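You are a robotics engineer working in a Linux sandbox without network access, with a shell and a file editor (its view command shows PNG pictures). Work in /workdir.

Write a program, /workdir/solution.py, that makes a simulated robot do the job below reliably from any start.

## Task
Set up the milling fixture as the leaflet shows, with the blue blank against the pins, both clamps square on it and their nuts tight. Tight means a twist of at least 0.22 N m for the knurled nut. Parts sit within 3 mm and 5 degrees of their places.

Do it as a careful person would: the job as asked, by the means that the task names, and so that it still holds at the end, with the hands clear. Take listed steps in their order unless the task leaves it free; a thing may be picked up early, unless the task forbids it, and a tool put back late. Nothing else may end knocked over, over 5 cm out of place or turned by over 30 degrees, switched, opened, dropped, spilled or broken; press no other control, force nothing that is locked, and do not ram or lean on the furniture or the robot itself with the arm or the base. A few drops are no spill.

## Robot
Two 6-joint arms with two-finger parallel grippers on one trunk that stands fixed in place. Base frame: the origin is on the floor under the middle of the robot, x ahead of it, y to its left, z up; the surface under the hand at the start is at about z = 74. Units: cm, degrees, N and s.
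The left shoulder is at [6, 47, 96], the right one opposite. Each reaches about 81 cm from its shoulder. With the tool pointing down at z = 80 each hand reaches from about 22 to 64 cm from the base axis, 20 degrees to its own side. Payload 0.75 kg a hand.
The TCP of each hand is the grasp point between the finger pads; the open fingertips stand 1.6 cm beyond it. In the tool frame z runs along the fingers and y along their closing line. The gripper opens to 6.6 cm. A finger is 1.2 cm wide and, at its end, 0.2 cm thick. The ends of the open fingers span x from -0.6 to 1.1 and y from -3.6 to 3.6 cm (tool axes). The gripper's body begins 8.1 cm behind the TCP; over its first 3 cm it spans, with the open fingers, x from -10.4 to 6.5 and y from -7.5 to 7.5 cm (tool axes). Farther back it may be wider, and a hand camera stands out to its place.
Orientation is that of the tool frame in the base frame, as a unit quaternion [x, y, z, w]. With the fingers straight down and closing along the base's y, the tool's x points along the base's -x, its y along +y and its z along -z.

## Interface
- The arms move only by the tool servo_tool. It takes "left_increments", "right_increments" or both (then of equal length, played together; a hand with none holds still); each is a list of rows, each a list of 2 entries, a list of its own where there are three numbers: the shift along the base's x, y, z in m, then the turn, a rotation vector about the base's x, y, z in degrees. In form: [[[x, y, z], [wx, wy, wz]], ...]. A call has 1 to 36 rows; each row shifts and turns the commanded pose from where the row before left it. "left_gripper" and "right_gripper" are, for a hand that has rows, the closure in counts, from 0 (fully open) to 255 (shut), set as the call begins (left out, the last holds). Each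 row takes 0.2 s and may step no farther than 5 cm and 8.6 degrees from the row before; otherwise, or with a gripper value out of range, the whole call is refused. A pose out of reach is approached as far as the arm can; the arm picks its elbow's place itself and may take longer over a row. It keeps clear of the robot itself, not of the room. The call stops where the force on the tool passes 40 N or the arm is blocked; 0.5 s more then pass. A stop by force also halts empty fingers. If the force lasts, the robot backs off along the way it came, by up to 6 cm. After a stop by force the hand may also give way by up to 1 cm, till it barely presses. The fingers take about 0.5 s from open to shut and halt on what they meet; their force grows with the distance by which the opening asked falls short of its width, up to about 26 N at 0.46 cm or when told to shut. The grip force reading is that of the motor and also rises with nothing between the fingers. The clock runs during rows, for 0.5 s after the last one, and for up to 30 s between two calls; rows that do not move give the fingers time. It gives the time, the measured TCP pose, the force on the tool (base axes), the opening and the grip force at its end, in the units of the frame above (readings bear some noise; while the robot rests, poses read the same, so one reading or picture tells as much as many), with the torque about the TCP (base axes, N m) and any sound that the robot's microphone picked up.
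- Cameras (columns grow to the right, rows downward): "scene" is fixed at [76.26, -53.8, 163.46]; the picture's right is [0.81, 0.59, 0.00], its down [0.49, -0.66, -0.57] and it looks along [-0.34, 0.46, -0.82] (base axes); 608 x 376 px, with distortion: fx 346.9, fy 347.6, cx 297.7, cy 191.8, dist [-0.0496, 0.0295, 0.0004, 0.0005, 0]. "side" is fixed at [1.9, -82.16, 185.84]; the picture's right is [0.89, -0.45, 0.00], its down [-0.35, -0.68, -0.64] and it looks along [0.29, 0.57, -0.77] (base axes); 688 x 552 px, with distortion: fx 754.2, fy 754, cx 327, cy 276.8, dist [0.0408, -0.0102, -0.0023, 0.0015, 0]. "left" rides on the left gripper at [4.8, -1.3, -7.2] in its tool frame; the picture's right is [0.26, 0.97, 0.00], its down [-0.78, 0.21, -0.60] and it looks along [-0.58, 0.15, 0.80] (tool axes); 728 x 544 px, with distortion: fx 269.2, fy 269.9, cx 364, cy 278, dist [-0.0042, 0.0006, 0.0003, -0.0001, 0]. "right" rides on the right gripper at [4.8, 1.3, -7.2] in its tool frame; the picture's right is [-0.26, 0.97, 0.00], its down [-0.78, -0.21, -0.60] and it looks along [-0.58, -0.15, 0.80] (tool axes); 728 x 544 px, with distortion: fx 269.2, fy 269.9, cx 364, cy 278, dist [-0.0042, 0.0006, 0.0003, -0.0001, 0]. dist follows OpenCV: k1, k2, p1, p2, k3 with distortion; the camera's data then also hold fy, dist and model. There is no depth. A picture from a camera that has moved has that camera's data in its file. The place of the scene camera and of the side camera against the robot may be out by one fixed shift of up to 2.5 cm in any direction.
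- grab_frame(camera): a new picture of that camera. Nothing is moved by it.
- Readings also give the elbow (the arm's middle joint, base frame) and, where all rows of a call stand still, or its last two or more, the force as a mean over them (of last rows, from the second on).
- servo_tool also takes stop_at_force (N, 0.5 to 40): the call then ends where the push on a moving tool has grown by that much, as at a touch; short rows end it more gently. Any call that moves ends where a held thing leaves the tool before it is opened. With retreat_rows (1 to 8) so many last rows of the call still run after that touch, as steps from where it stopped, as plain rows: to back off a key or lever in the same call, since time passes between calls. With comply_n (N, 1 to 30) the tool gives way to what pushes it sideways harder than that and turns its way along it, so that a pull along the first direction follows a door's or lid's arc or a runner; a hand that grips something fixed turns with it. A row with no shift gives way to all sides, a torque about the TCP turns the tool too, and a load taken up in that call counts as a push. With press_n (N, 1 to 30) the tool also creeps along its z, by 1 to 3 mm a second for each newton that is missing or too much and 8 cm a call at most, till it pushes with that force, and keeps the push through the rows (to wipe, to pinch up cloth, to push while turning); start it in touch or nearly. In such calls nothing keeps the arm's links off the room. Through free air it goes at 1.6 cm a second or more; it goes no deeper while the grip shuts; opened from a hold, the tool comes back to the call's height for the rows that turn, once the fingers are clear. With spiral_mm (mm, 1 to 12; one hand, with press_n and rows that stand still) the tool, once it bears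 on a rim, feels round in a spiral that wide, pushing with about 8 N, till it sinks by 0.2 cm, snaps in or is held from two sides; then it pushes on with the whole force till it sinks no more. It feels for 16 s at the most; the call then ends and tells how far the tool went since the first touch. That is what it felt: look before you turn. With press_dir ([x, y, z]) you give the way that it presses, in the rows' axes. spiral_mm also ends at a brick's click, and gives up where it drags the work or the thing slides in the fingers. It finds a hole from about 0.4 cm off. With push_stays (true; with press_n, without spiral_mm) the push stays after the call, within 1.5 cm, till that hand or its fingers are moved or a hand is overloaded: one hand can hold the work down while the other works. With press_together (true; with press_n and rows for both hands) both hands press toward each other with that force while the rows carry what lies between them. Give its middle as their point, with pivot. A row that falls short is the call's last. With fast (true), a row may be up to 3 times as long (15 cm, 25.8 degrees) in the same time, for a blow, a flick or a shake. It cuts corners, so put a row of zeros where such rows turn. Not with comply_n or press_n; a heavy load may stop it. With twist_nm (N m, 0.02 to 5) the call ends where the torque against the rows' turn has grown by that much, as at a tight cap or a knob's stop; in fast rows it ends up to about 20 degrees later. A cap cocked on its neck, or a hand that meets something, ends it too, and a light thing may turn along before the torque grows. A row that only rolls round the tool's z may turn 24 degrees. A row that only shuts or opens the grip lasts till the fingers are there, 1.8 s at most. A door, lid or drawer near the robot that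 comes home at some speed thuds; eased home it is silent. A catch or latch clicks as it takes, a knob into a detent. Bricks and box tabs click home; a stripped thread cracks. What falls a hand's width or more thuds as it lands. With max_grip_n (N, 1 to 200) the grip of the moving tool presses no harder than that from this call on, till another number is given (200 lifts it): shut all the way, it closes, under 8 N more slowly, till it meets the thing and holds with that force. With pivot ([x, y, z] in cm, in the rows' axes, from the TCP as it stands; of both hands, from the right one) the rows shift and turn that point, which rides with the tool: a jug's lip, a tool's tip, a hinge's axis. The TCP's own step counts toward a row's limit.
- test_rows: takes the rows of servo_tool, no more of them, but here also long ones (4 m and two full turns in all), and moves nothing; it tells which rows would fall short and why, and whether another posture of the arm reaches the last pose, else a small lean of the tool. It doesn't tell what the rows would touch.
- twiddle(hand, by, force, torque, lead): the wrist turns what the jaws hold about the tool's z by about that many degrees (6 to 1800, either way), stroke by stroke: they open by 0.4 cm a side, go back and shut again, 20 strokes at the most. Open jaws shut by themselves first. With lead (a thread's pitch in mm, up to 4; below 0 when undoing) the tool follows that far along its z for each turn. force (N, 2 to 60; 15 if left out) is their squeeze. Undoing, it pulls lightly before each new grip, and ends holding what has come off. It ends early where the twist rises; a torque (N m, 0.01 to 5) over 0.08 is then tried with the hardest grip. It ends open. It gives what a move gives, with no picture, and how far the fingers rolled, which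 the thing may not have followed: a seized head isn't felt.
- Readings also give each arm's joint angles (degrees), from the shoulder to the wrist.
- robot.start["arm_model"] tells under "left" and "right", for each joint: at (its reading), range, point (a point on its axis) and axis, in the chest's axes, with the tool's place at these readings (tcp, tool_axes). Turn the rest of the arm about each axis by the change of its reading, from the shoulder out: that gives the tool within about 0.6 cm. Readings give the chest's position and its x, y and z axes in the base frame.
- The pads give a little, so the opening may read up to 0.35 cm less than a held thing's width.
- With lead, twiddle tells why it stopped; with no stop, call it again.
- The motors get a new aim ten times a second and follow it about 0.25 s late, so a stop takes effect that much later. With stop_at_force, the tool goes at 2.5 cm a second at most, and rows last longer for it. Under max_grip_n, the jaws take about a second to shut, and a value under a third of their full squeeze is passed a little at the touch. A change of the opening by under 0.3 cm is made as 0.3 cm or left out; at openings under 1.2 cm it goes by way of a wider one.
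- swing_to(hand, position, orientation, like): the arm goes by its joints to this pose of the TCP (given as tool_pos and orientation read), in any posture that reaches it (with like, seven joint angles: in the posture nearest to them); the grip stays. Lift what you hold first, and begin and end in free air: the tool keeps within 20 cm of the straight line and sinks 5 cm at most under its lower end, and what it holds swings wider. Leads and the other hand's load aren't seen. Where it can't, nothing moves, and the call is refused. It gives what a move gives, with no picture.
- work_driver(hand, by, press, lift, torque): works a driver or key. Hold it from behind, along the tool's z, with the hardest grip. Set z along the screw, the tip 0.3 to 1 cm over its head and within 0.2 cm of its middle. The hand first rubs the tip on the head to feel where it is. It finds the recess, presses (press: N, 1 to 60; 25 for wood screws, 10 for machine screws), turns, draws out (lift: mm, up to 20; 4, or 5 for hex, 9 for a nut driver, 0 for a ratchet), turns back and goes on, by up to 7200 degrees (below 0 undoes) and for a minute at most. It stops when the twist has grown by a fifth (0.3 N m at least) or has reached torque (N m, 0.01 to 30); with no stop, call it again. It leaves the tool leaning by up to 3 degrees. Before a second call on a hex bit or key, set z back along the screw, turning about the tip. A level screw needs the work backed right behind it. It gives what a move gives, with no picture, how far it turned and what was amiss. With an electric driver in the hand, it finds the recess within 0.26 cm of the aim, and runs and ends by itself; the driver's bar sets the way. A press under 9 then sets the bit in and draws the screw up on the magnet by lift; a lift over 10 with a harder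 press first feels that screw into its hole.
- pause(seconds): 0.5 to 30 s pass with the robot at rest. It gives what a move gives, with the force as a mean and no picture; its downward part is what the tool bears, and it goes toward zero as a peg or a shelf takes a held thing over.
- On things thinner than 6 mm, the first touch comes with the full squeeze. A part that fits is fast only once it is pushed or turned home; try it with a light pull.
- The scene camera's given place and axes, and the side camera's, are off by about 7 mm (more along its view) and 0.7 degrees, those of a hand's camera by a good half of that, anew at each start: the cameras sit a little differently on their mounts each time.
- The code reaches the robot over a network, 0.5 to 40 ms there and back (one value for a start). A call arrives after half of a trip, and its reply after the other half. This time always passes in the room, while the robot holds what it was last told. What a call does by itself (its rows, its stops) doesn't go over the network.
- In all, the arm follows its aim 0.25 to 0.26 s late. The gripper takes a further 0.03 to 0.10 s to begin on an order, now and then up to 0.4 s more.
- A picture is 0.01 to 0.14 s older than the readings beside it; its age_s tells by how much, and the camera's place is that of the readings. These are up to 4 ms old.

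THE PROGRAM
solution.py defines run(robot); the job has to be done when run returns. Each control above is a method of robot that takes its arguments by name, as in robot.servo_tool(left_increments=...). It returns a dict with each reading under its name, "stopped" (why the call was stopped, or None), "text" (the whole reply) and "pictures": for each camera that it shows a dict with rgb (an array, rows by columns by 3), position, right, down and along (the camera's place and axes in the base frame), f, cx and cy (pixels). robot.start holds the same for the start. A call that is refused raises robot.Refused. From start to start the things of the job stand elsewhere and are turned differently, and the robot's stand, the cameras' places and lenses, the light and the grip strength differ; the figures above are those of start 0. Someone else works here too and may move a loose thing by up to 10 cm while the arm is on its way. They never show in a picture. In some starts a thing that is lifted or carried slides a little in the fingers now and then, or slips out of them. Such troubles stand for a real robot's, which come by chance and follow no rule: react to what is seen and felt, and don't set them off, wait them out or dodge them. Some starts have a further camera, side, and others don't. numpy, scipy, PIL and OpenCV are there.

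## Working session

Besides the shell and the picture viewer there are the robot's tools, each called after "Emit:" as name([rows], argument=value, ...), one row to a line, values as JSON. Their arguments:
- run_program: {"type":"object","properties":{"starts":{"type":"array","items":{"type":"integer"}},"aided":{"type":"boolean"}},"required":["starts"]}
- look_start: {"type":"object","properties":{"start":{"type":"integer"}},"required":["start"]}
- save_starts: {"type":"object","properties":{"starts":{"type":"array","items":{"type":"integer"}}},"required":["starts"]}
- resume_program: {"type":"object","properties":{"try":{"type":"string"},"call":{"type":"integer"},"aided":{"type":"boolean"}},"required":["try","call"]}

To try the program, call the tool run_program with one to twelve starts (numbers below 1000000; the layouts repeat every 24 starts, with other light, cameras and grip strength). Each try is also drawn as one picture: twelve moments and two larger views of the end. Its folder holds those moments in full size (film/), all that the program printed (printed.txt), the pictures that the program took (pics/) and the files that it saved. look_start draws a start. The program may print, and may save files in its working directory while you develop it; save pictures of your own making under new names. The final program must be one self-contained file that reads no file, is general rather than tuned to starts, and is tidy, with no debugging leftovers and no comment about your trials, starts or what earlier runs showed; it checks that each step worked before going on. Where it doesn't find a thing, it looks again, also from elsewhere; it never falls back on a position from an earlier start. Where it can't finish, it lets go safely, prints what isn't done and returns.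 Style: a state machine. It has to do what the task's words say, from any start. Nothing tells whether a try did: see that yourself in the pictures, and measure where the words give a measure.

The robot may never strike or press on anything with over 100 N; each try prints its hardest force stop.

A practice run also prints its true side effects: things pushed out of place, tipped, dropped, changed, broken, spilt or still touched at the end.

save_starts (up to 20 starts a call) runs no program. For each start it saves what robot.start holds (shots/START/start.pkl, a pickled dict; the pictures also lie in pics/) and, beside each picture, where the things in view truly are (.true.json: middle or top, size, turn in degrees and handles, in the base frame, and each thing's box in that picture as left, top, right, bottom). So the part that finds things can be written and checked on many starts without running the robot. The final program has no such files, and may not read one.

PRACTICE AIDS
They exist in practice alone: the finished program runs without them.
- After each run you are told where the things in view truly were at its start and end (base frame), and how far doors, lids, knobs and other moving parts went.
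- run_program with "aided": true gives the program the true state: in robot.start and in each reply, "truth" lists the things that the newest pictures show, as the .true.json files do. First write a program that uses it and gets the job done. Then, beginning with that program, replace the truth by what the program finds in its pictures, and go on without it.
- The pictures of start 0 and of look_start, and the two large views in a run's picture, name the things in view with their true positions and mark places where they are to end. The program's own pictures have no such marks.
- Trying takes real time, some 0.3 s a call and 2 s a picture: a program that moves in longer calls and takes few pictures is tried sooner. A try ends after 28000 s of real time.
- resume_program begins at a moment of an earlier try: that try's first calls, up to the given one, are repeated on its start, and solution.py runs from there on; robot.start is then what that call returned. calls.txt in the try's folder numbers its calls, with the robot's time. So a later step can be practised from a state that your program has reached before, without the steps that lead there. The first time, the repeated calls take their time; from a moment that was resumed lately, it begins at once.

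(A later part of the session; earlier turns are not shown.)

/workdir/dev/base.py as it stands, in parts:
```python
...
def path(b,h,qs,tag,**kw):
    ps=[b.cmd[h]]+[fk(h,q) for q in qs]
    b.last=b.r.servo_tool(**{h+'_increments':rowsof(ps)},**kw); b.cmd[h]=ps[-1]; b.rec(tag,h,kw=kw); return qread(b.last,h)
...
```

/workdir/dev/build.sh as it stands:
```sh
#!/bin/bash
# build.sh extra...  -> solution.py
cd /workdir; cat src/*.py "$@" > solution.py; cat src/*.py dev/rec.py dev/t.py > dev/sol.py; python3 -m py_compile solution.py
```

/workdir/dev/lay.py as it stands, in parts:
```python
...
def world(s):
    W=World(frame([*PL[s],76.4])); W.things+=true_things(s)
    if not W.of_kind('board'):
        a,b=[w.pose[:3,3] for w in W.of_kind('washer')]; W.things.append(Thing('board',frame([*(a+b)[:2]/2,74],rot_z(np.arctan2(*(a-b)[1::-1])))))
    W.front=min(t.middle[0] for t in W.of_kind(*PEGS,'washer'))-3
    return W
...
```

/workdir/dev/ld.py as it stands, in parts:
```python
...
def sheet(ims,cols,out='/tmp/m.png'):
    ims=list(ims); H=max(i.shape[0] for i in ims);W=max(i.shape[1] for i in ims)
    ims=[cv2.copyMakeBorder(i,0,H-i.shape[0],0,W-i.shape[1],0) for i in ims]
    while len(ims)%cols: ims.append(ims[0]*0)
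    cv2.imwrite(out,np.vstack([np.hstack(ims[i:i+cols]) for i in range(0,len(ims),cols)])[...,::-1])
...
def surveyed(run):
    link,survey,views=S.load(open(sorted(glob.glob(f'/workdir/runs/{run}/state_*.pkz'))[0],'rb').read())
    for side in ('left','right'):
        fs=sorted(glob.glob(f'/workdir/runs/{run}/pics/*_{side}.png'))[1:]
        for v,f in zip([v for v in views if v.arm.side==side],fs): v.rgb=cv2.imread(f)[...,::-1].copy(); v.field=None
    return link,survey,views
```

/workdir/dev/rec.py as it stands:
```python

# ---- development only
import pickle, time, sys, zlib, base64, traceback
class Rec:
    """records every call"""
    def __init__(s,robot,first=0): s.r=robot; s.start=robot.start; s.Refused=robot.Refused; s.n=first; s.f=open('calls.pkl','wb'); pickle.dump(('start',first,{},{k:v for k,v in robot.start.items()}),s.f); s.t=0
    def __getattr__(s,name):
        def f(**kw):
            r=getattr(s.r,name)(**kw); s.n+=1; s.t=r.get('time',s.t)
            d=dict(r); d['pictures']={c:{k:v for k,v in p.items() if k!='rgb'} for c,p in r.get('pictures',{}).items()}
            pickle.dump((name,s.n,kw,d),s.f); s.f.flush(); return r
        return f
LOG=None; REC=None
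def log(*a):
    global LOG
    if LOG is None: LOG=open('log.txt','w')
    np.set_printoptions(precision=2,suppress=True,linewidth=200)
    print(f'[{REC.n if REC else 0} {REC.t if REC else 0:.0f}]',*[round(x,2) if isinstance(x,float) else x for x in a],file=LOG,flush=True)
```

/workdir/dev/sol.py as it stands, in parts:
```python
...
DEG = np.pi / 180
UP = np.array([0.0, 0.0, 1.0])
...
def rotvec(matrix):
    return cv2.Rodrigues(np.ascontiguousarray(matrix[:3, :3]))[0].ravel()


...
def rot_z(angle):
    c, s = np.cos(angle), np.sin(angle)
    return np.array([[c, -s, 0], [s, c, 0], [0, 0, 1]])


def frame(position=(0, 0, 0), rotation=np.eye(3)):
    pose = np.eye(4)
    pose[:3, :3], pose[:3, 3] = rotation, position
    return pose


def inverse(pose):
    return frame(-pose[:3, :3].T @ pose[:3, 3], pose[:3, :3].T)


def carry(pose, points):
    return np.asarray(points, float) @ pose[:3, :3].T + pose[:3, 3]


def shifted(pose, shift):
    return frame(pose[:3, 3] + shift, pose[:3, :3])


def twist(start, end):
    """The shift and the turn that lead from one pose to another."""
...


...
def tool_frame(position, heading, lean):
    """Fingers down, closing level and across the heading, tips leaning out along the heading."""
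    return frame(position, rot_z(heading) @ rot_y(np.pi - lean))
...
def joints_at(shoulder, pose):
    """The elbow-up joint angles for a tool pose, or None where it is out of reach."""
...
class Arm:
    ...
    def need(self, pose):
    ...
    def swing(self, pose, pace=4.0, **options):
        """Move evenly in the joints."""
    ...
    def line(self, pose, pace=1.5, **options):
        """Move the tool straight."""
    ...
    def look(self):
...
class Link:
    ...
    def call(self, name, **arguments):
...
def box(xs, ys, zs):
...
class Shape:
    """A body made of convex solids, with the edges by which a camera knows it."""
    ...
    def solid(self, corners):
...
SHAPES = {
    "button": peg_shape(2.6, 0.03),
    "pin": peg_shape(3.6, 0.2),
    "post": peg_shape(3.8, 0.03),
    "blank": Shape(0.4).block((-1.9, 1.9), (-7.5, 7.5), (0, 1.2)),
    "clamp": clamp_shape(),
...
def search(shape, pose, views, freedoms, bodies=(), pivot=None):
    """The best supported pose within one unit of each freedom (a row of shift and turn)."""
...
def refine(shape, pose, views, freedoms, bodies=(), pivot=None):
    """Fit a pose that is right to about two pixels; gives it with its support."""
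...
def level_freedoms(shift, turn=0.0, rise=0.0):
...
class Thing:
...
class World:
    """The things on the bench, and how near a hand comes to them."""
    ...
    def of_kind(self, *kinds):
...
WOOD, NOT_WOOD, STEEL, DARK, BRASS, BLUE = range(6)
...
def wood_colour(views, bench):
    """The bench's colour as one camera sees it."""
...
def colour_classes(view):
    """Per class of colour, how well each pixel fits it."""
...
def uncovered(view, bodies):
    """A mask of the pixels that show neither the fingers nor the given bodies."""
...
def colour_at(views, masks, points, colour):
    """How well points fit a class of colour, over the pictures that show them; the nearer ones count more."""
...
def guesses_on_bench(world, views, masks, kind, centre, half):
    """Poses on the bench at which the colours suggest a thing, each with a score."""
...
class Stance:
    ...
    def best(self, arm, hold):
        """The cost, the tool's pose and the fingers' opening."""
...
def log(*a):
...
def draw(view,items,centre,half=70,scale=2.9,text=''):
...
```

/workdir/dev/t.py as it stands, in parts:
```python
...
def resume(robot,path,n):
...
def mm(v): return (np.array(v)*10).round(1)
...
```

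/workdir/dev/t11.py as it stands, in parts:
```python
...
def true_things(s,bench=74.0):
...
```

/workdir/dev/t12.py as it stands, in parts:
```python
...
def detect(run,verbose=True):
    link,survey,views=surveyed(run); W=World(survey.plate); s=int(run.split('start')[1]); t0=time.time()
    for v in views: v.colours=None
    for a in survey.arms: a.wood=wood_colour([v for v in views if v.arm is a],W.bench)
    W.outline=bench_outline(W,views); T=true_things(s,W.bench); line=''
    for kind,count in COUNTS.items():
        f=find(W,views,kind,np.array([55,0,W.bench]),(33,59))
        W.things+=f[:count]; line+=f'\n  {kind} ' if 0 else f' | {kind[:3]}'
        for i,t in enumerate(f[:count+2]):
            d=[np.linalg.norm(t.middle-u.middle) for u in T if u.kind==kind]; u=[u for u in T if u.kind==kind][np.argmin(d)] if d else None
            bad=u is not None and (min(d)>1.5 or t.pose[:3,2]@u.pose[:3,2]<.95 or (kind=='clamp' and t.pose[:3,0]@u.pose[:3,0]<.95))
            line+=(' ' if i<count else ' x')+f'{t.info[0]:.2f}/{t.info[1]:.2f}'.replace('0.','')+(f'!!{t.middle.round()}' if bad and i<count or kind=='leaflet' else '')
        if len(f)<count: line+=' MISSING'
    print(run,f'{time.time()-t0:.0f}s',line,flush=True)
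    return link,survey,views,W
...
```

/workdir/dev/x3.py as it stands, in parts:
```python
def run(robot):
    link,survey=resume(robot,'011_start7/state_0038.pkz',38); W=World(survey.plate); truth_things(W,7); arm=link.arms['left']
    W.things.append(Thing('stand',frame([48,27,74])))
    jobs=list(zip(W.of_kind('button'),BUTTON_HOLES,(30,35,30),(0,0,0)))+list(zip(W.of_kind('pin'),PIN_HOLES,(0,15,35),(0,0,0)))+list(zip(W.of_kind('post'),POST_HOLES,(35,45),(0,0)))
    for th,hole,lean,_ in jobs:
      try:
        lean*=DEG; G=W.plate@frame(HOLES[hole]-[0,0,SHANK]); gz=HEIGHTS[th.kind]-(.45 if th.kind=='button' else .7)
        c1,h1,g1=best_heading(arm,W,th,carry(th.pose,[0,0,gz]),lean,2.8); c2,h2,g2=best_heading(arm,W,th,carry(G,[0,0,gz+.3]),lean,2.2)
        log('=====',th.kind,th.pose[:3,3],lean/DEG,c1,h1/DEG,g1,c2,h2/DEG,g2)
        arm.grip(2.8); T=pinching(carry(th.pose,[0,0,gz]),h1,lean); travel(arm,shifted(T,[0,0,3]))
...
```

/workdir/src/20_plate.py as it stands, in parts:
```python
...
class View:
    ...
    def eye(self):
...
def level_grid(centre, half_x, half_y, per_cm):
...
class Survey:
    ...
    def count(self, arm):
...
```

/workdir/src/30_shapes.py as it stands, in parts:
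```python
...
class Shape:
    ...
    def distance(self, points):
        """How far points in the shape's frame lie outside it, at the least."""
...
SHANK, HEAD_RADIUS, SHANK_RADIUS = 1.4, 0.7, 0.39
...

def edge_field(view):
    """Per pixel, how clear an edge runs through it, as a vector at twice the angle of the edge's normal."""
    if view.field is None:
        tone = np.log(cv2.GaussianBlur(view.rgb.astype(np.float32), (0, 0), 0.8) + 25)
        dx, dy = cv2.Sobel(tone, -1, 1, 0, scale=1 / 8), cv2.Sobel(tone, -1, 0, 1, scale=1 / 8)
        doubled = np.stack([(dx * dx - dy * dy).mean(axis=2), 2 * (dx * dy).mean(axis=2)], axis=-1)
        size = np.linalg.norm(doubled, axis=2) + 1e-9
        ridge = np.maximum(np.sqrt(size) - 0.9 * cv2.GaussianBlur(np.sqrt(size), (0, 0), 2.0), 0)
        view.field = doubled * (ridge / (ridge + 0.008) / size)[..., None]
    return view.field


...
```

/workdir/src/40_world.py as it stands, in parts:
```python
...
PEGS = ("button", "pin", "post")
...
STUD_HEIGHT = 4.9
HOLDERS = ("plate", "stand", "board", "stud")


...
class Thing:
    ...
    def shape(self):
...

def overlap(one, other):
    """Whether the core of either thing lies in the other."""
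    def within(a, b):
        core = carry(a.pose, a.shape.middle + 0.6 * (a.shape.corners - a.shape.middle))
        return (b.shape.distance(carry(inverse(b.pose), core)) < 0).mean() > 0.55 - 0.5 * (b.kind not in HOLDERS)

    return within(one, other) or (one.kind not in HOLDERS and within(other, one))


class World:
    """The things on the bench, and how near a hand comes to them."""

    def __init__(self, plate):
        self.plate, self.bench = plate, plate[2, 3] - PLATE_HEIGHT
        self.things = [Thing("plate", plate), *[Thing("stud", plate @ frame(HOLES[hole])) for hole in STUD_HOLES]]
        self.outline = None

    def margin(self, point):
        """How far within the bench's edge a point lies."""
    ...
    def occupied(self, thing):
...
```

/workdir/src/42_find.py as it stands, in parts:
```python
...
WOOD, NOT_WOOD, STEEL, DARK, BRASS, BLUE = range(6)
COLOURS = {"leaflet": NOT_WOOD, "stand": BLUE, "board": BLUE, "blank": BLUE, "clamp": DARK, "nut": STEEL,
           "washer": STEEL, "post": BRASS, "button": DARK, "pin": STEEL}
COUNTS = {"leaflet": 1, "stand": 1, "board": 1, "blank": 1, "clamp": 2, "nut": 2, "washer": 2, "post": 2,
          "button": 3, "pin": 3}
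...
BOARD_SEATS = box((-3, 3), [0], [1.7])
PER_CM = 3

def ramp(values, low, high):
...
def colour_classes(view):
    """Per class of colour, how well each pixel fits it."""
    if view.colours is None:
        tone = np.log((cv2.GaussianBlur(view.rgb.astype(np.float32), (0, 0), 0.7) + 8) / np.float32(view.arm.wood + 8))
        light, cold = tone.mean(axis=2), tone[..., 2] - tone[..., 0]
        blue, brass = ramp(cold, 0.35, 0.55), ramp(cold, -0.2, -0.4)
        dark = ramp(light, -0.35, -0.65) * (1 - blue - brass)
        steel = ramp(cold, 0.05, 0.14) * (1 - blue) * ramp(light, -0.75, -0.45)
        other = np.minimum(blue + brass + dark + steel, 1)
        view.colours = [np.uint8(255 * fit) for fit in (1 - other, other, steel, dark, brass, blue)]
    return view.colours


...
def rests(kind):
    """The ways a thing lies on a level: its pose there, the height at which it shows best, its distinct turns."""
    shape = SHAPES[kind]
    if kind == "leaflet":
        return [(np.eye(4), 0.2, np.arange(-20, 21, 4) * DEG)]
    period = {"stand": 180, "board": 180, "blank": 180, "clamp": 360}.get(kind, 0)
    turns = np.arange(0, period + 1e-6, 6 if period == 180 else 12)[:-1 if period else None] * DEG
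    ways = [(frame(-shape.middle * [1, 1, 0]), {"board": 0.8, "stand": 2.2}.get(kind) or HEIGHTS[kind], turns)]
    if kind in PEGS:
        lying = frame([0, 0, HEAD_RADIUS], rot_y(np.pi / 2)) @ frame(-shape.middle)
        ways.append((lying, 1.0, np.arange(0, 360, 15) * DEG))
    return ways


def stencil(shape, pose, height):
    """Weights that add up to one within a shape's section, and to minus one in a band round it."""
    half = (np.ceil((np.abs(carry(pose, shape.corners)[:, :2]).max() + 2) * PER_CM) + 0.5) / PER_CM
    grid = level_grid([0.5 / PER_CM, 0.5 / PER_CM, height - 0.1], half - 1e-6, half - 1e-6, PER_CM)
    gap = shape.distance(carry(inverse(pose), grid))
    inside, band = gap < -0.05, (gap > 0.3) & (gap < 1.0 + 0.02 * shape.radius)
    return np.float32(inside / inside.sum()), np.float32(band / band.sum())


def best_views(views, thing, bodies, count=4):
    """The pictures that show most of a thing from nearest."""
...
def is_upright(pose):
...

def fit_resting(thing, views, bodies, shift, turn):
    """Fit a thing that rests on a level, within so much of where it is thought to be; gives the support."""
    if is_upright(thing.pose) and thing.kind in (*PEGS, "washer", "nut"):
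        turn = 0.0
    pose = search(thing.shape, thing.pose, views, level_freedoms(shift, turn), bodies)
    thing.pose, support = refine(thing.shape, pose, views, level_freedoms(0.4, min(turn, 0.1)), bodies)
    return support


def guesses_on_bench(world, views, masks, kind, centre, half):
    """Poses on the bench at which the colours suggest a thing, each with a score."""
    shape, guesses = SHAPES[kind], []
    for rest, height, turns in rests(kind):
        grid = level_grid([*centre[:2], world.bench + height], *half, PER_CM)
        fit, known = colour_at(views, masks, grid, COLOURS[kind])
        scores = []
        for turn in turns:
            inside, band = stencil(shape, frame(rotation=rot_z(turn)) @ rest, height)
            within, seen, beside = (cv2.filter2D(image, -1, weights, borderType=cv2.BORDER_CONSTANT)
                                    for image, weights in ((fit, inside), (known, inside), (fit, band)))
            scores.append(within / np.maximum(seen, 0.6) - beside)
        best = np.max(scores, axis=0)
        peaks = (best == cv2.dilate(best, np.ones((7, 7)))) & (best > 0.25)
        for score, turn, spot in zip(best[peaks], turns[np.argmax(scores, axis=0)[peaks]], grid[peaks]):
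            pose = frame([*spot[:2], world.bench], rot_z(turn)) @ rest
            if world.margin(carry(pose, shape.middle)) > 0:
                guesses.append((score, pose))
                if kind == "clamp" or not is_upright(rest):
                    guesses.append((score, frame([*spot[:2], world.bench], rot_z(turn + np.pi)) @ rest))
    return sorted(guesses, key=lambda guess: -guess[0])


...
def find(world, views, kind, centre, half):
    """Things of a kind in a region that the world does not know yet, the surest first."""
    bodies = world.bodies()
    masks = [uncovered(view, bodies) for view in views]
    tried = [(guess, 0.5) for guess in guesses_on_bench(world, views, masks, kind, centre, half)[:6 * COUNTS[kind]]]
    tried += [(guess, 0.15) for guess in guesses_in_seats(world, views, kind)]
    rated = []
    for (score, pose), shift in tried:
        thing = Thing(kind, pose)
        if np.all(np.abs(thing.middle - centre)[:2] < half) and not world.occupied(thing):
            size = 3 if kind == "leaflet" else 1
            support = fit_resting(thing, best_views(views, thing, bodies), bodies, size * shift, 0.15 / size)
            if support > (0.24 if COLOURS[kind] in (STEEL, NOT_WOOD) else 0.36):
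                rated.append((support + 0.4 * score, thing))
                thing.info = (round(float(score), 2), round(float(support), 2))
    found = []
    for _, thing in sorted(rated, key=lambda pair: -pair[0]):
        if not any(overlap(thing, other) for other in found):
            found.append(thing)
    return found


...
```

View /tmp/m.png

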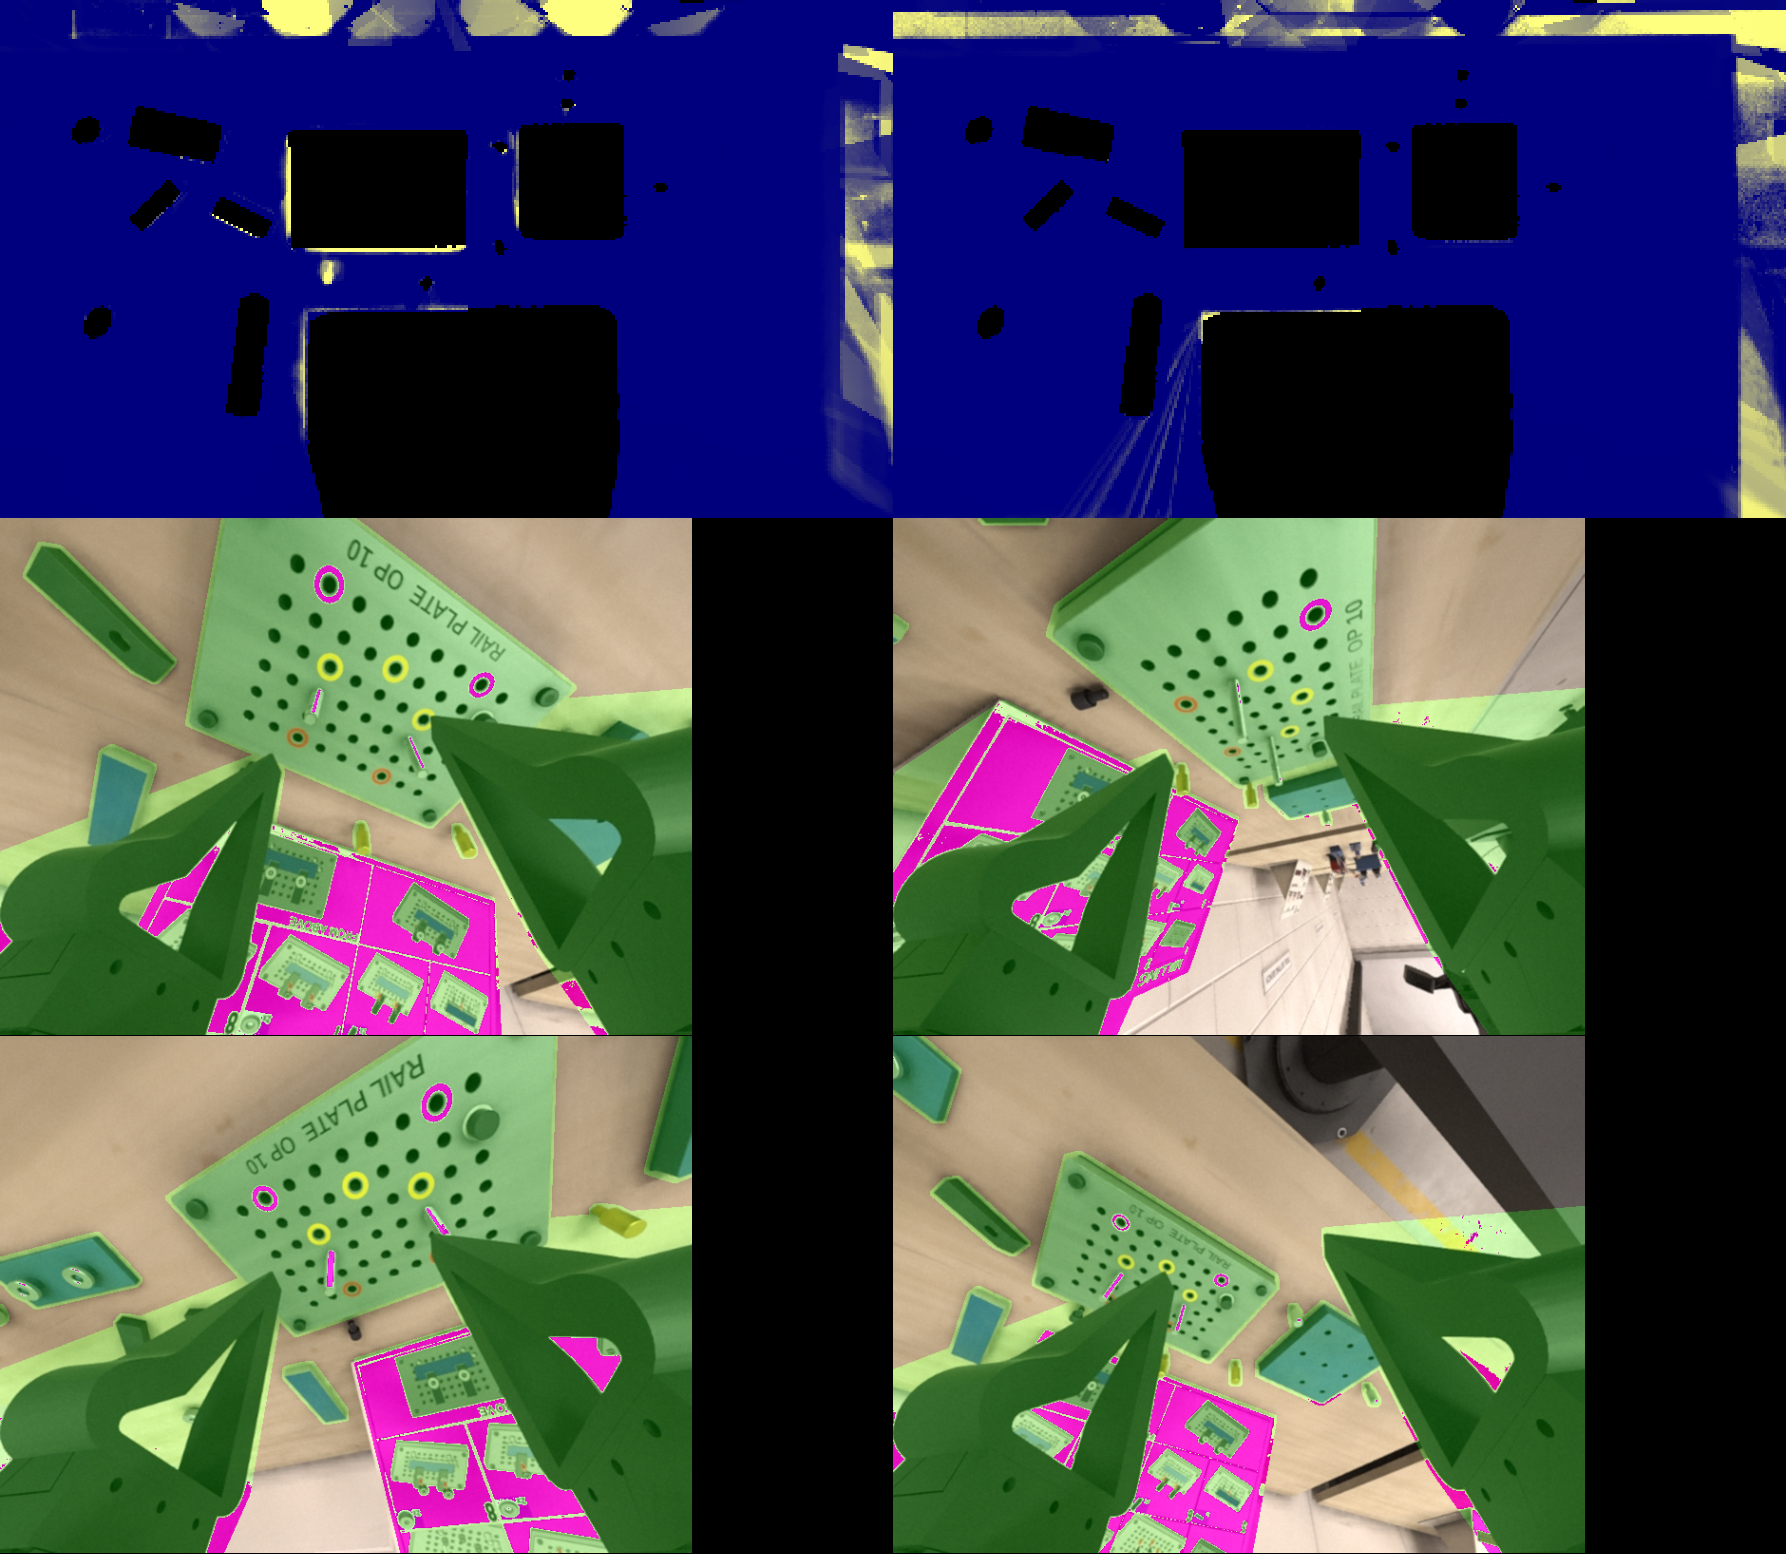

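```bash
cd /workdir && python3 - <<'E'
p='/workdir/src/42_find.py'; s=open(p).read()
s=s.replace("dark = ramp(light, -0.35, -0.65) * (1 - blue - brass)","dark = np.maximum(ramp(light, -0.35, -0.65) * ramp(cold, 0.04, 0.12), ramp(light, -0.9, -1.15))\n        dark *= 1 - blue - brass")
s=s.replace('''        for score, turn, spot in zip(best[peaks], turns[np.argmax(scores, axis=0)[peaks]], grid[peaks]):
            pose = frame([*spot[:2], world.bench], rot_z(turn)) @ rest
            if world.margin(carry(pose, shape.middle)) > 0:
                guesses.append((score, pose))
                if kind == "clamp" or not is_upright(rest):
                    guesses.append((score, frame([*spot[:2], world.bench], rot_z(turn + np.pi)) @ rest))
    return sorted(guesses, key=lambda guess: -guess[0])
''','''        peaks = zip(best[peaks], turns[np.argmax(scores, axis=0)[peaks]], grid[peaks] - height * UP)
        peaks = sorted([peak for peak in peaks if world.margin(peak[2]) > 0.3], key=lambda peak: -peak[0])
        for score, turn, spot in peaks[:3 + 2 * COUNTS[kind]]:
            ends = (0, np.pi) if kind == "clamp" or not is_upright(rest) else (0,)
            guesses += [(score, frame(spot, rot_z(turn + end)) @ rest) for end in ends]
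    return guesses
''')
s=s.replace("centre, half)[:6 * COUNTS[kind]]]","centre, half)]")
s=s.replace('''        return [(np.eye(4), 0.2, np.arange(-20, 21, 4) * DEG)]''','''        return [(np.eye(4), 0.2, np.arange(-21, 22, 3) * DEG)]''')
s=s.replace('''            size = 3 if kind == "leaflet" else 1
            support = fit_resting(thing, best_views(views, thing, bodies), bodies, size * shift, 0.15 / size)
''','''            nearest = best_views(views, thing, bodies)
            if kind == "leaflet":
                fit_resting(thing, nearest, bodies, 3.0, 0.06)
            support = fit_resting(thing, nearest, bodies, shift, min(0.2, 0.8 / thing.shape.radius))
''')
s=s.replace("if np.all(np.abs(thing.middle - centre)[:2] < half) and not world.occupied(thing):","if np.all(np.abs(pose[:3, 3] - centre)[:2] < half) and not world.occupied(thing):")
open(p,'w').write(s)
p='/workdir/src/40_world.py'; s=open(p).read()
a=s.index('def overlap'); b=s.index('class World:')
s=s[:a]+'''def overlap(one, other):
    """Whether two things would take up the same room; a shank in a hole or a ring on a stud does not count."""
    def within(a, b):
        corners = a.shape.corners[a.shape.corners[:, 2] > (SHANK - 0.1 if a.kind in PEGS else -9)]
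        core = carry(a.pose, corners.mean(axis=0) + 0.6 * (corners - corners.mean(axis=0)))
        return (b.shape.distance(carry(inverse(b.pose), core)) < 0).any()

    return "stud" not in (one.kind, other.kind) and (within(one, other) or within(other, one))


'''+s[b:]
s=s.replace('\nHOLDERS = ("plate", "stand", "board", "stud")','')
open(p,'w').write(s)
p='/workdir/src/30_shapes.py'; s=open(p).read()
s=s.replace('''        tone = np.log(cv2.GaussianBlur(view.rgb.astype(np.float32), (0, 0), 0.8) + 25)
''','''        tone = np.log(cv2.GaussianBlur(view.rgb.astype(np.float32), (0, 0), 0.8) + 25)
        tone += CHROMA * (tone - tone.mean(axis=2, keepdims=True))
''').replace("def edge_field(view):","CHROMA = 0\n\n\ndef edge_field(view):")
open(p,'w').write(s)
E
bash dev/build.sh; cat > dev/t14.py <<'E'
import sys; sys.path.insert(0,'/workdir/dev')
from t12 import *
S.CHROMA=float(sys.argv[1])
for r in sys.argv[2:]: detect(r)
E
(python3 dev/t14.py 0 013_start{0,3,4,6} > /tmp/a.txt &  python3 dev/t14.py 4 013_start{0,3,4,6} >/tmp/b.txt; wait); cat /tmp/a.txt /tmp/b.txt
```

```text
013_start0 18s  | lea MISSING | sta 88/74 | boa 81/55 | bla 91/70 | cla 79/72 75/68 | nut 82/47 81/39 | was 69/67 70/64 | pos 81/71 42/59 | but 82/71 59/75 87/63 | pin 96/44 91/43 94/41
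013_start3 19s  | lea MISSING | sta 75/62 | boa 82/56 | bla 93/66 | cla 83/63 78/51 | nut 81/40 84/29 | was 68/68 68/65 x56/31 | pos 79/63 52/52 | but 75/71 69/68 44/56 | pin 81/40 65/43 MISSING
013_start4 16s  | lea 76/62!![83.  8. 87.] | sta 83/79 | boa 81/67 x67/38 | bla 92/73 | cla 82/80 83/77 | nut 82/52 83/51 | was 70/64 69/65 | pos 84/62 70/64 | but 87/58 68/64 50/63 | pin 93/50 97/46 MISSING
013_start6 18s  | lea 44/41!![73.  1. 87.] | sta 88/76 | boa 79/65 | bla 91/69 | cla 84/68 83/67 | nut 77/38 77/37 | was 70/60 68/59 | pos 83/69 83/64 | but 87/72 70/72 82/56 | pin 94/42 92/39 93/37
013_start0 18s  | lea MISSING | sta 88/83 | boa 81/70 | bla 91/75 | cla 79/74 75/71 | nut 82/56 81/52 | was 69/74 70/73 | pos 81/77 42/68 | but 82/73 59/77 87/65 | pin 96/55 94/52 91/53 x46/30 x46/24
013_start3 18s  | lea MISSING | sta 75/69 | boa 82/73 | bla 93/76 | cla 83/69 78/61 | nut 81/55 84/41 | was 68/79 68/73 x56/33 | pos 79/75 52/58 | but 75/73 69/69 44/58 | pin 81/47 65/47 MISSING
013_start4 16s  | lea 76/62!![83.  8. 87.] | sta 83/85 | boa 81/71 x67/37 | bla 92/74 | cla 82/82 83/78 | nut 83/65 82/64 | was 70/70 69/70 | pos 84/69 70/71 | but 87/58 68/65 50/62 | pin 97/56 93/58 91/30
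013_start6 18s  | lea 44/39!![72.  1. 87.] | sta 88/82 | boa 79/75 | bla 91/74 | cla 84/72 83/72 | nut 77/51 77/46 | was 70/67 68/66 | pos 83/75 83/75 | but 87/76 70/72 82/56 | pin 94/52 92/52 93/44 x46/35
```

```bash
cd /workdir && sed -i 's/^CHROMA = 0/CHROMA = 4/' src/30_shapes.py && bash dev/build.sh && cat > dev/t15.py <<'E'
import sys; sys.path.insert(0,'/workdir/dev')
from t12 import *
ims=[]
for run in sys.argv[1:]:
    link,survey,views,W=detect(run); s=int(run.split('start')[1])
    for u in true_things(s,W.bench):
        if is_upright(u.pose): continue
        W.things=[t for t in W.things if np.linalg.norm(t.middle-u.middle)>1.5]
        bodies=W.bodies(); masks=[uncovered(v,bodies) for v in views]
        g=guesses_on_bench(W,views,masks,u.kind,u.middle,(4,4))
        for a,p in g:
            if is_upright(p): continue
            t=Thing(u.kind,p); vs=best_views(views,t,bodies); sup=fit_resting(t,vs,bodies,.5,.2); print(a,p[:3,2],sup,t.middle,t.pose[:3,2])
            for v in (vs*2)[:3]: 
                ims.append(draw(v,t.shape,t.pose,bodies,half=35,scale=4))
                rgb=v.rgb; v.rgb=np.uint8(np.dstack([np.linalg.norm(edge_field(v),axis=2)*255]*2+[colour_classes(v)[NOT_WOOD]*.5])); ims.append(draw(v,t.shape,t.pose,bodies,half=35,scale=4)); v.rgb=rgb
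    f=guesses_on_bench(World.__new__(World) if 0 else W,views,[uncovered(v,W.bodies(*W.of_kind('leaflet'))) for v in views],'leaflet',np.array([55,0,74]),(33,59))
    for a,p in f: 
        t=Thing('leaflet',p); b=W.bodies(*W.of_kind('leaflet')); vs=best_views(views,t,b); print(a,p[:3,3],rotvec(p)/DEG,W.occupied(t),fit_resting(t,vs,b,3,.06),fit_resting(t,vs,b,.5,.03),t.pose[:3,3])
sheet(ims,6)
E
python3 dev/t15.py 013_start{3,4}
```

```text
013_start3 15s  | lea MISSING | sta 75/69 | boa 82/73 | bla 93/76 | cla 83/69 78/61 | nut 81/55 84/41 | was 68/79 68/73 x56/33 | pos 79/75 52/58 | but 75/73 69/69 44/58 | pin 81/47 65/47 MISSING
0.8952785 [-0.97  0.26  0.  ] 0.1879647499653426 [30.09 36.66 74.62] [-0.96  0.27  0.  ]
0.8952785 [ 0.97 -0.26  0.  ] 0.1337078388283227 [30.05 36.52 74.62] [ 0.92 -0.39  0.  ]
0.43995535 [76.67 12.33 73.92] [  0.   0. -18.] False 0.09586583715808815 0.10349981383486459 [80.11 11.72 73.92]
0.4344188 [76.67 15.33 73.92] [ 0.  0. 21.] False 0.11339656208167904 0.11538322123986355 [76.26 16.77 73.92]
0.43237504 [ 76.67 -12.33  73.92] [ 0.  0. 21.] False 0.036092495224386595 0.03712134310110339 [ 76.81 -12.17  73.92]
0.4255231 [76.33 -1.67 73.92] [  0.   0. -12.] False 0.03377489076011157 0.03667145023746974 [76.69 -1.55 73.92]
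0.3997928 [76.67 25.67 73.92] [  0.   0. -18.] False 0.08982118973774787 0.0898175431062079 [77.06 25.84 73.92]
013_start4 13s  | lea 76/62!![83.  8. 87.] | sta 83/85 | boa 81/71 x67/37 | bla 92/74 | cla 82/82 83/78 | nut 83/65 82/64 | was 70/70 69/70 | pos 84/69 70/71 | but 87/58 68/65 50/62 | pin 97/56 93/58 91/30
0.9710007 [-1.  0.  0.] 0.2952628181049432 [38.62 29.54 74.59] [-1.    0.07  0.  ]
0.9710007 [ 1. -0.  0.] 0.18788197069688808 [38.67 29.11 74.59] [ 1.   -0.06  0.  ]
0.78129685 [73.33  7.   73.89] [0. 0. 6.] True 0.5331582266831391 0.5332695701390133 [73.26  6.93 73.89]
0.7593738 [73.67  3.33 73.89] [0. 0. 6.] True 0.6152736087879367 0.6233232335920417 [73.27  6.78 73.89]
```

View /tmp/m.png

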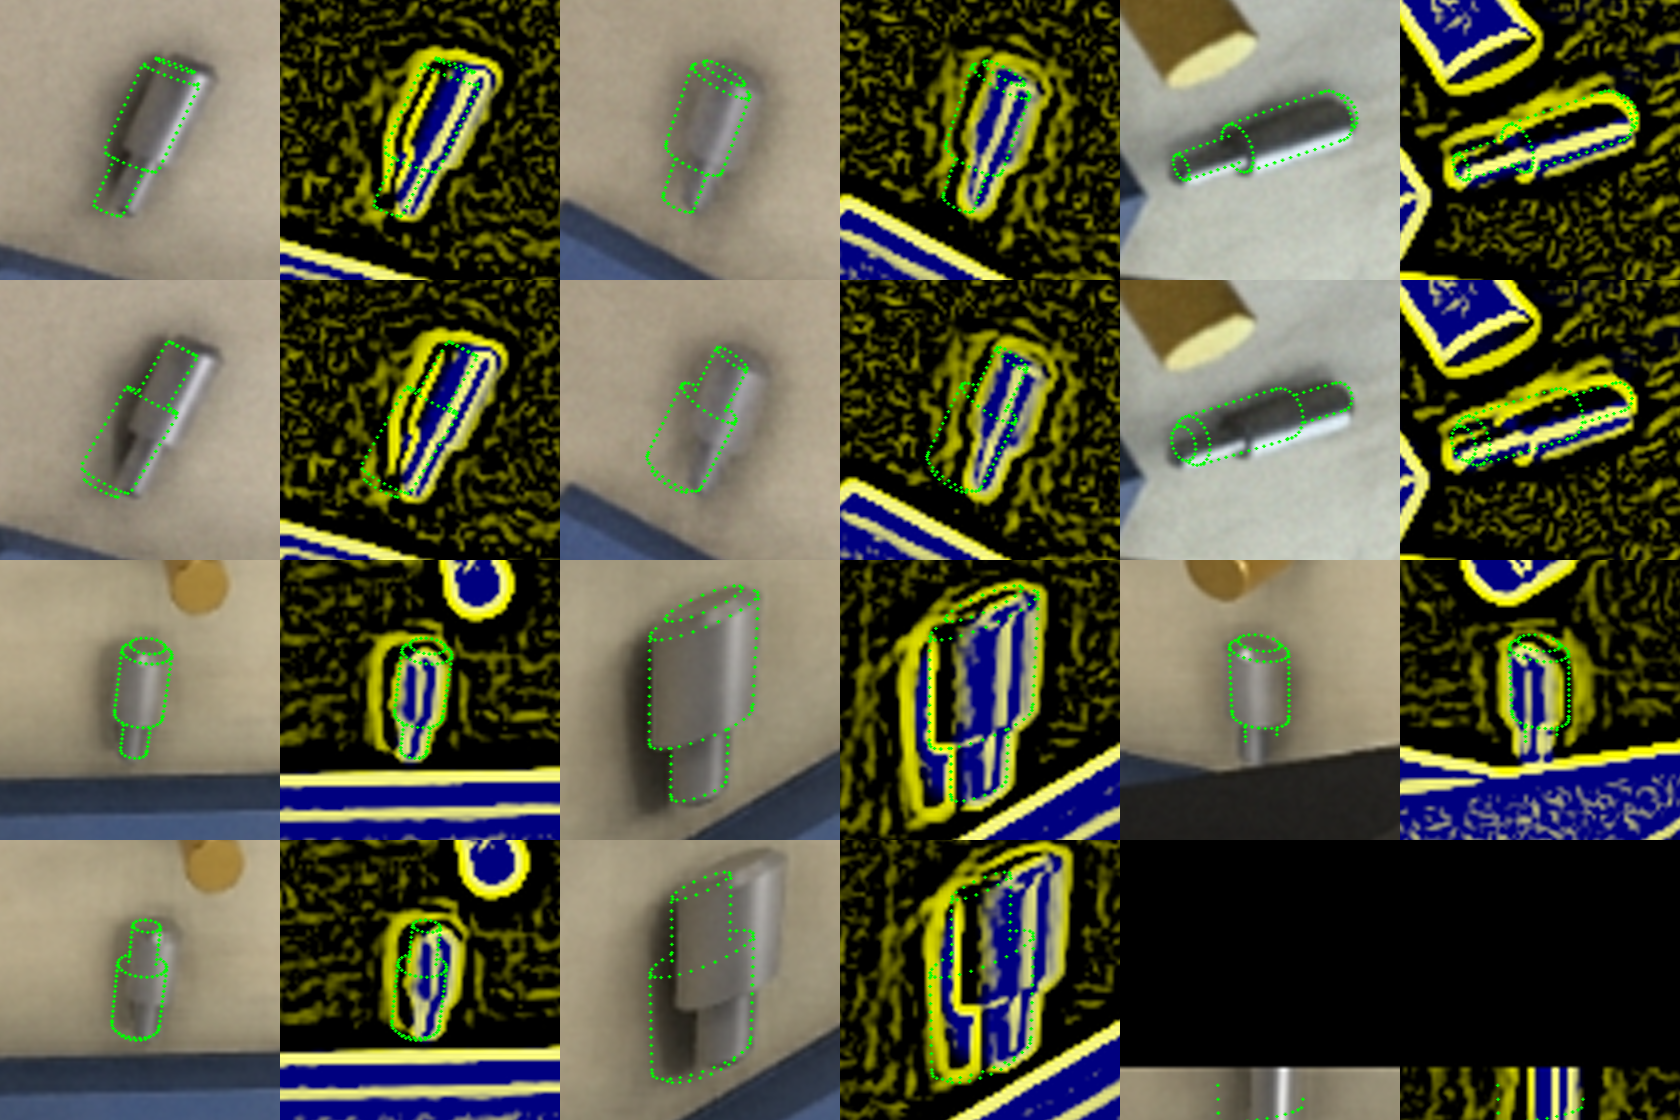

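```bash
cd /workdir && python3 - <<'E'
import sys; sys.path.insert(0,'/workdir/dev')
from t12 import *
ims=[]
for s in (0,3,6,9):
    link,survey,views=surveyed(f'013_start{s}'); W=World(survey.plate)
    for v in views: v.colours=None
    for a in survey.arms: a.wood=wood_colour([v for v in views if v.arm is a],W.bench)
    f,k=colour_at(views,[uncovered(v,W.bodies()) for v in views],level_grid([65,0,W.bench+.2],46,62,3),NOT_WOOD); ims.append(np.uint8(255*np.dstack([f,f,k*.5])))
sheet(ims,4,'/tmp/m2.png')
E
```

```text
(no output)
```

View /tmp/m2.png

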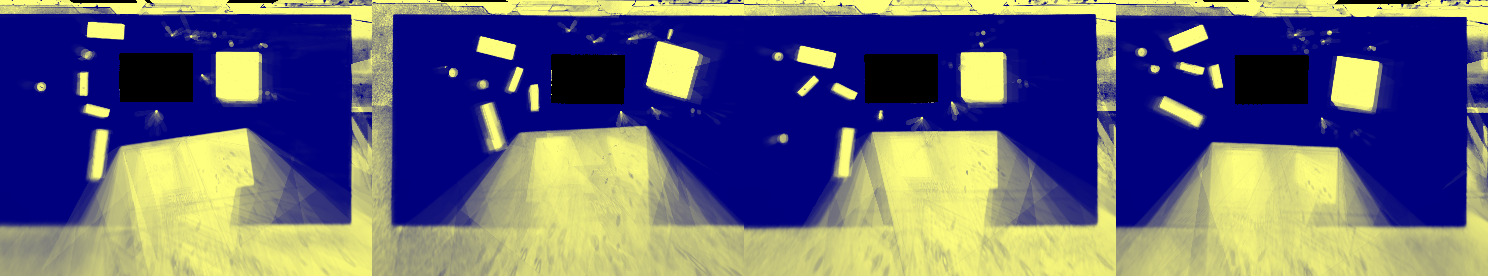

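```bash
cd /workdir && python3 - <<'E'
p='/workdir/src/42_find.py'; s=open(p).read()
s=s.replace('''    shape, guesses = SHAPES[kind], []
''','''    shape, guesses = LEAFLET_FOOT if kind == "leaflet" else SHAPES[kind], []
''')
s=s.replace("PER_CM = 3","LEAFLET_FOOT = Shape().solid(box((0, 4), (-21, 21), (0, 1)))\nPER_CM = 3")
s=s.replace('''    pose = search(thing.shape, thing.pose, views, level_freedoms(shift, turn), bodies)
    thing.pose, support = refine(thing.shape, pose, views, level_freedoms(0.4, min(turn, 0.1)), bodies)
''','''    pose = search(thing.shape, thing.pose, views, level_freedoms(shift, turn, rise), bodies)
    pose = search(thing.shape, pose, views, level_freedoms(shift, turn, rise) / 3, bodies)
    thing.pose, support = refine(thing.shape, pose, views, level_freedoms(0.4, min(turn, 0.1), rise), bodies)
''').replace("def fit_resting(thing, views, bodies, shift, turn):","def fit_resting(thing, views, bodies, shift, turn, rise=0.3):")
open(p,'w').write(s)
E
bash dev/build.sh; python3 dev/t15.py 013_start{3,4}
```

```text
013_start3 19s  | lea MISSING | sta 75/75 | boa 82/73 x63/38 | bla 93/78 | cla 83/69 78/63 | nut 81/56 84/45 | was 67/82 67/79 x56/32 | pos 79/75 52/76 | but 75/73 69/69 44/60 | pin 81/47 69/46 87/33!![30. 37. 74.] x49/29
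0.894513 [-0.97  0.26  0.  ] 0.33236411475260147 [29.97 36.95 74.27] [-0.96  0.29  0.  ]
0.894513 [ 0.97 -0.26  0.  ] 0.17891692948969548 [29.97 36.68 74.43] [ 0.92 -0.39  0.  ]
0.4451326 [85.33 12.67 73.92] [ 0.  0. -6.] False 0.06374129458064397 0.07084570819099298 [83.26 11.97 73.89]
0.44186947 [85.33 17.   73.92] [ 0.  0. -6.] False 0.06641394035511587 0.07684948651843432 [84.53 16.87 73.93]
0.43860534 [ 85.33 -11.33  73.92] [0. 0. 6.] False 0.07736357163385321 0.06303123307034557 [83.28 -9.99 74.01]
0.43303615 [85.33 -5.   73.92] [0. 0. 6.] False 0.06455374789012787 0.049379345657589516 [88.7  -5.48 74.4 ]
0.43048972 [85.33  2.   73.92] [0. 0. 6.] False 0.12055395727066684 0.11901938290662653 [87.44  1.43 74.02]
013_start4 20s  | lea MISSING | sta 83/85 | boa 81/71 x67/38 | bla 92/74 | cla 82/82 83/78 | nut 83/65 82/64 | was 69/70 68/70 x54/24 | pos 84/69 70/74 | but 87/58 68/65 50/62 | pin 93/60 97/57 91/28 x47/28 x46/28
0.971003 [-1.  0.  0.] 0.2740848065111166 [38.68 29.66 74.43] [-1.    0.08  0.  ]
0.971003 [ 1. -0.  0.] 0.18435319531847824 [38.69 29.13 74.56] [ 1.   -0.07  0.  ]
0.5056849 [85.33 -7.   73.89] [0. 0. 6.] False 0.04823344524721485 0.059121439395413145 [84.7  -8.25 73.4 ]
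0.4887132 [85.33 10.   73.89] [0. 0. 0.] False 0.11054172714744209 0.10742541342504877 [86.84  6.3  73.99]
0.48864493 [85.33  1.   73.89] [0. 0. 3.] False 0.14238635337328473 0.12870311832048553 [88.84  2.93 73.81]
0.48005918 [85.33 24.   73.89] [ 0.  0. -6.] False 0.12814257235630752 0.13330896758485353 [86.49 23.16 74.  ]
0.47956365 [85.33 15.33 73.89] [ 0.  0. -6.] False 0.07207064500847944 0.07641275834244735 [84.33 14.13 73.88]
```

```bash
cd /workdir && python3 - <<'E'
p='/workdir/src/42_find.py'; s=open(p).read()
s=s.replace('''    gap = shape.distance(carry(inverse(pose), grid))
    inside, band = gap < -0.05, (gap > 0.3) & (gap < 1.0 + 0.02 * shape.radius)
''','''    local = carry(inverse(pose), grid)
    gap = shape.distance(local)
    inside, band = gap < -0.05, (gap > 0.3) & (gap < 1.0 + 0.02 * shape.radius)
    if shape is LEAFLET_FOOT:
        band &= local[..., 0] < 2
''')
s=s.replace('''            if support > (0.24 if COLOURS[kind] in (STEEL, NOT_WOOD) else 0.36):
                rated.append((support + 0.4 * score, thing))
''','''            if support > 0.2 and support + 0.4 * score > (0.57 if COLOURS[kind] in (STEEL, NOT_WOOD) else 0.66):
                rated.append((support + 0.4 * score, thing))
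''')
s=s.replace("if np.all(np.abs(pose[:3, 3] - centre)[:2] < half) and not world.occupied(thing):","if np.all(np.abs(pose[:3, 3] - centre)[:2] < half) and not world.occupied(thing):")
open(p,'w').write(s)
E
sed -i 's/t.pose\[:3,2\]@u.pose\[:3,2\]<.95/abs(t.pose[:3,2]@u.pose[:3,2])<.95/' dev/t12.py
bash dev/build.sh; (python3 dev/t12.py 013_start{0,1,2,3,4,5} > /tmp/a.txt &  python3 dev/t12.py 013_start{6,7,8,9,10,11} >/tmp/b.txt; wait); cat /tmp/a.txt /tmp/b.txt
```

```text
013_start0 32s  | lea 85/49!![74.  1. 87.] | sta 88/85 | boa 81/72 | bla 92/75 | cla 79/74 75/72 | nut 82/57 81/55 | was 70/77 69/74 | pos 81/77 42/60 | but 83/73 87/72 59/77 | pin 96/56 94/54 91/54
013_start1 30s  | lea 54/58!![82. 10. 87.] | sta 84/83 | boa 77/65 | bla 81/71 | cla 77/69 86/61 | nut 67/59 73/49 | was 66/73 65/66 | pos 82/70 63/60 | but 85/71 73/70 77/66 | pin 92/55 87/46 74/46
013_start2 24s  | lea 79/46!![81. 13. 87.] | sta 80/85 | boa 81/88 x68/40 | bla 95/78 | cla 79/75 85/49!![47. -7. 75.] | nut 85/61 81/61 | was 70/86 70/85 | pos 80/78 95/56 | but 84/75 73/76 88/52 | pin 92/71 94/49 94/46
013_start3 24s  | lea 71/50!![71.  9. 87.] | sta 75/75 | boa 82/73 | bla 93/78 | cla 83/69 78/63 | nut 81/56 84/45 | was 67/82 67/79 | pos 80/75 52/76 | but 75/73 69/69 44/60 | pin 81/47 69/46 87/33
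013_start4 21s  | lea 85/58!![83.  8. 87.] | sta 83/85 | boa 81/71 | bla 92/74 | cla 82/82 83/78 | nut 83/65 82/64 | was 69/70 68/70 | pos 84/69 70/74 | but 87/58 68/65 50/62 | pin 93/60 97/57 91/28
013_start5 20s  | lea 88/55!![79. 20. 87.] | sta 80/84 | boa 82/86 x66/43 | bla 95/79 | cla 85/79 78/80 | nut 84/65 84/64 | was 70/87 70/81 | pos 81/76 81/64 | but 73/68 69/68 68/66 | pin 96/63 91/57 69/52
013_start6 29s  | lea 83/46!![72.  2. 88.] | sta 88/82 | boa 79/75 | bla 91/75 | cla 84/72 83/72 | nut 77/51 77/47 | was 69/67 69/66 | pos 83/75 83/75 | but 87/76 70/72 82/56 | pin 94/52 92/52 93/44 x46/47
013_start7 21s  | lea 79/58!![84. -0. 87.] | sta 82/84 | boa 82/67 | bla 89/76 | cla 86/80 83/79 | nut 84/62 83/58 | was 67/86 68/68 | pos 79/70 82/61 | but 74/74 75/64 84/60 | pin 93/61 96/55 96/52
013_start8 22s  | lea 72/58!![66. 22. 87.] | sta 83/87 | boa 80/74 x65/41 | bla 92/72 | cla 76/74 81/72 | nut 79/64 78/62 | was 67/86 69/83 | pos 61/76 62/57 | but 53/74 68/57 65/52 | pin 99/62 85/53 90/49
013_start9 27s  | lea 78/57!![ 77. -10.  87.] | sta 81/87 | boa 77/77 | bla 93/69 | cla 85/80 81/69 | nut 79/58 77/52 | was 69/63 68/57 | pos 86/80 76/81 | but 80/82 90/74 74/71 | pin 95/67 69/62 74/54
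013_start10 22s  | lea 69/58!![91.  4. 87.] | sta 76/84 | boa 83/73 x66/42 | bla 92/69 | cla 82/74 71/75 | nut 79/61 68/53 | was 70/88 70/87 | pos 80/76 76/63 | but 82/73 75/74 59/70 | pin 94/64 91/56 65/60
013_start11 21s  | lea 79/64!![82.  4. 87.] | sta 83/85 | boa 81/76 | bla 89/70 | cla 78/74 77/74 | nut 85/62 86/57 | was 70/81 69/75 | pos 82/74 63/65 | but 61/73 90/59 87/54 | pin 92/55 83/56 61/40
```

```bash
cd /workdir && python3 - <<'E'
p='/workdir/src/42_find.py'; s=open(p).read()
s=s.replace('{"board": 0.8, "stand": 2.2}.get(kind)','{"board": 0.8, "stand": 2.2, "clamp": 0.8}.get(kind)')
s=s.replace("tried = [(guess, 0.5) for guess","tried = [(guess, 0.5 if SHAPES[kind].radius < 3 else 0.9) for guess")
open(p,'w').write(s)
E
cat > dev/x5.py <<'E'
def run(robot):
    link,survey=resume(robot,'011_start7/state_0038.pkz',38); arm=link.arms['left']; arm.learn_lag=lambda s:None
    arm.lag=np.array([[0,0,.32,0],[-1.4,.2,.8,0],[-.7,0,.47,0],[-1.1,0,.2,0],[-.6,0,.07,0],[0,0,.38,0]])*DEG
    def rep(t,T):
        q=arm.need(T); log(t,'err',mm(twist(T,arm.pose)[:3]),'dq',(arm.q-q)/DEG,'sense',arm.sense.astype(int),'cmd-q',(joints_at(arm.shoulder,arm.aim)-arm.q)/DEG)
    for pos,h,l in (((48,2,86),-45,30),((46,12,86),-20,5)):
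        T=tool_frame(pos,h*DEG,l*DEG)
        for pace in (.6,.25):
            arm.swing(shifted(T,[0,0,8])); arm.line(shifted(T,[0,0,3]),pace=2); rep('fast',shifted(T,[0,0,3]))
            for i in range(3): link.call('pause',seconds=.5); rep(' wait',shifted(T,[0,0,3]))
            for z in (2,1.5,1,.5,0):
                arm.line(shifted(T,[0,0,z]),pace=pace); rep(f'z{z} {pace}',shifted(T,[0,0,z]))
                link.call('pause',seconds=.5); rep(' wait',shifted(T,[0,0,z]))
E
bash dev/build.sh dev/rec.py dev/t.py dev/x5.py
```

```text
(no output)
```

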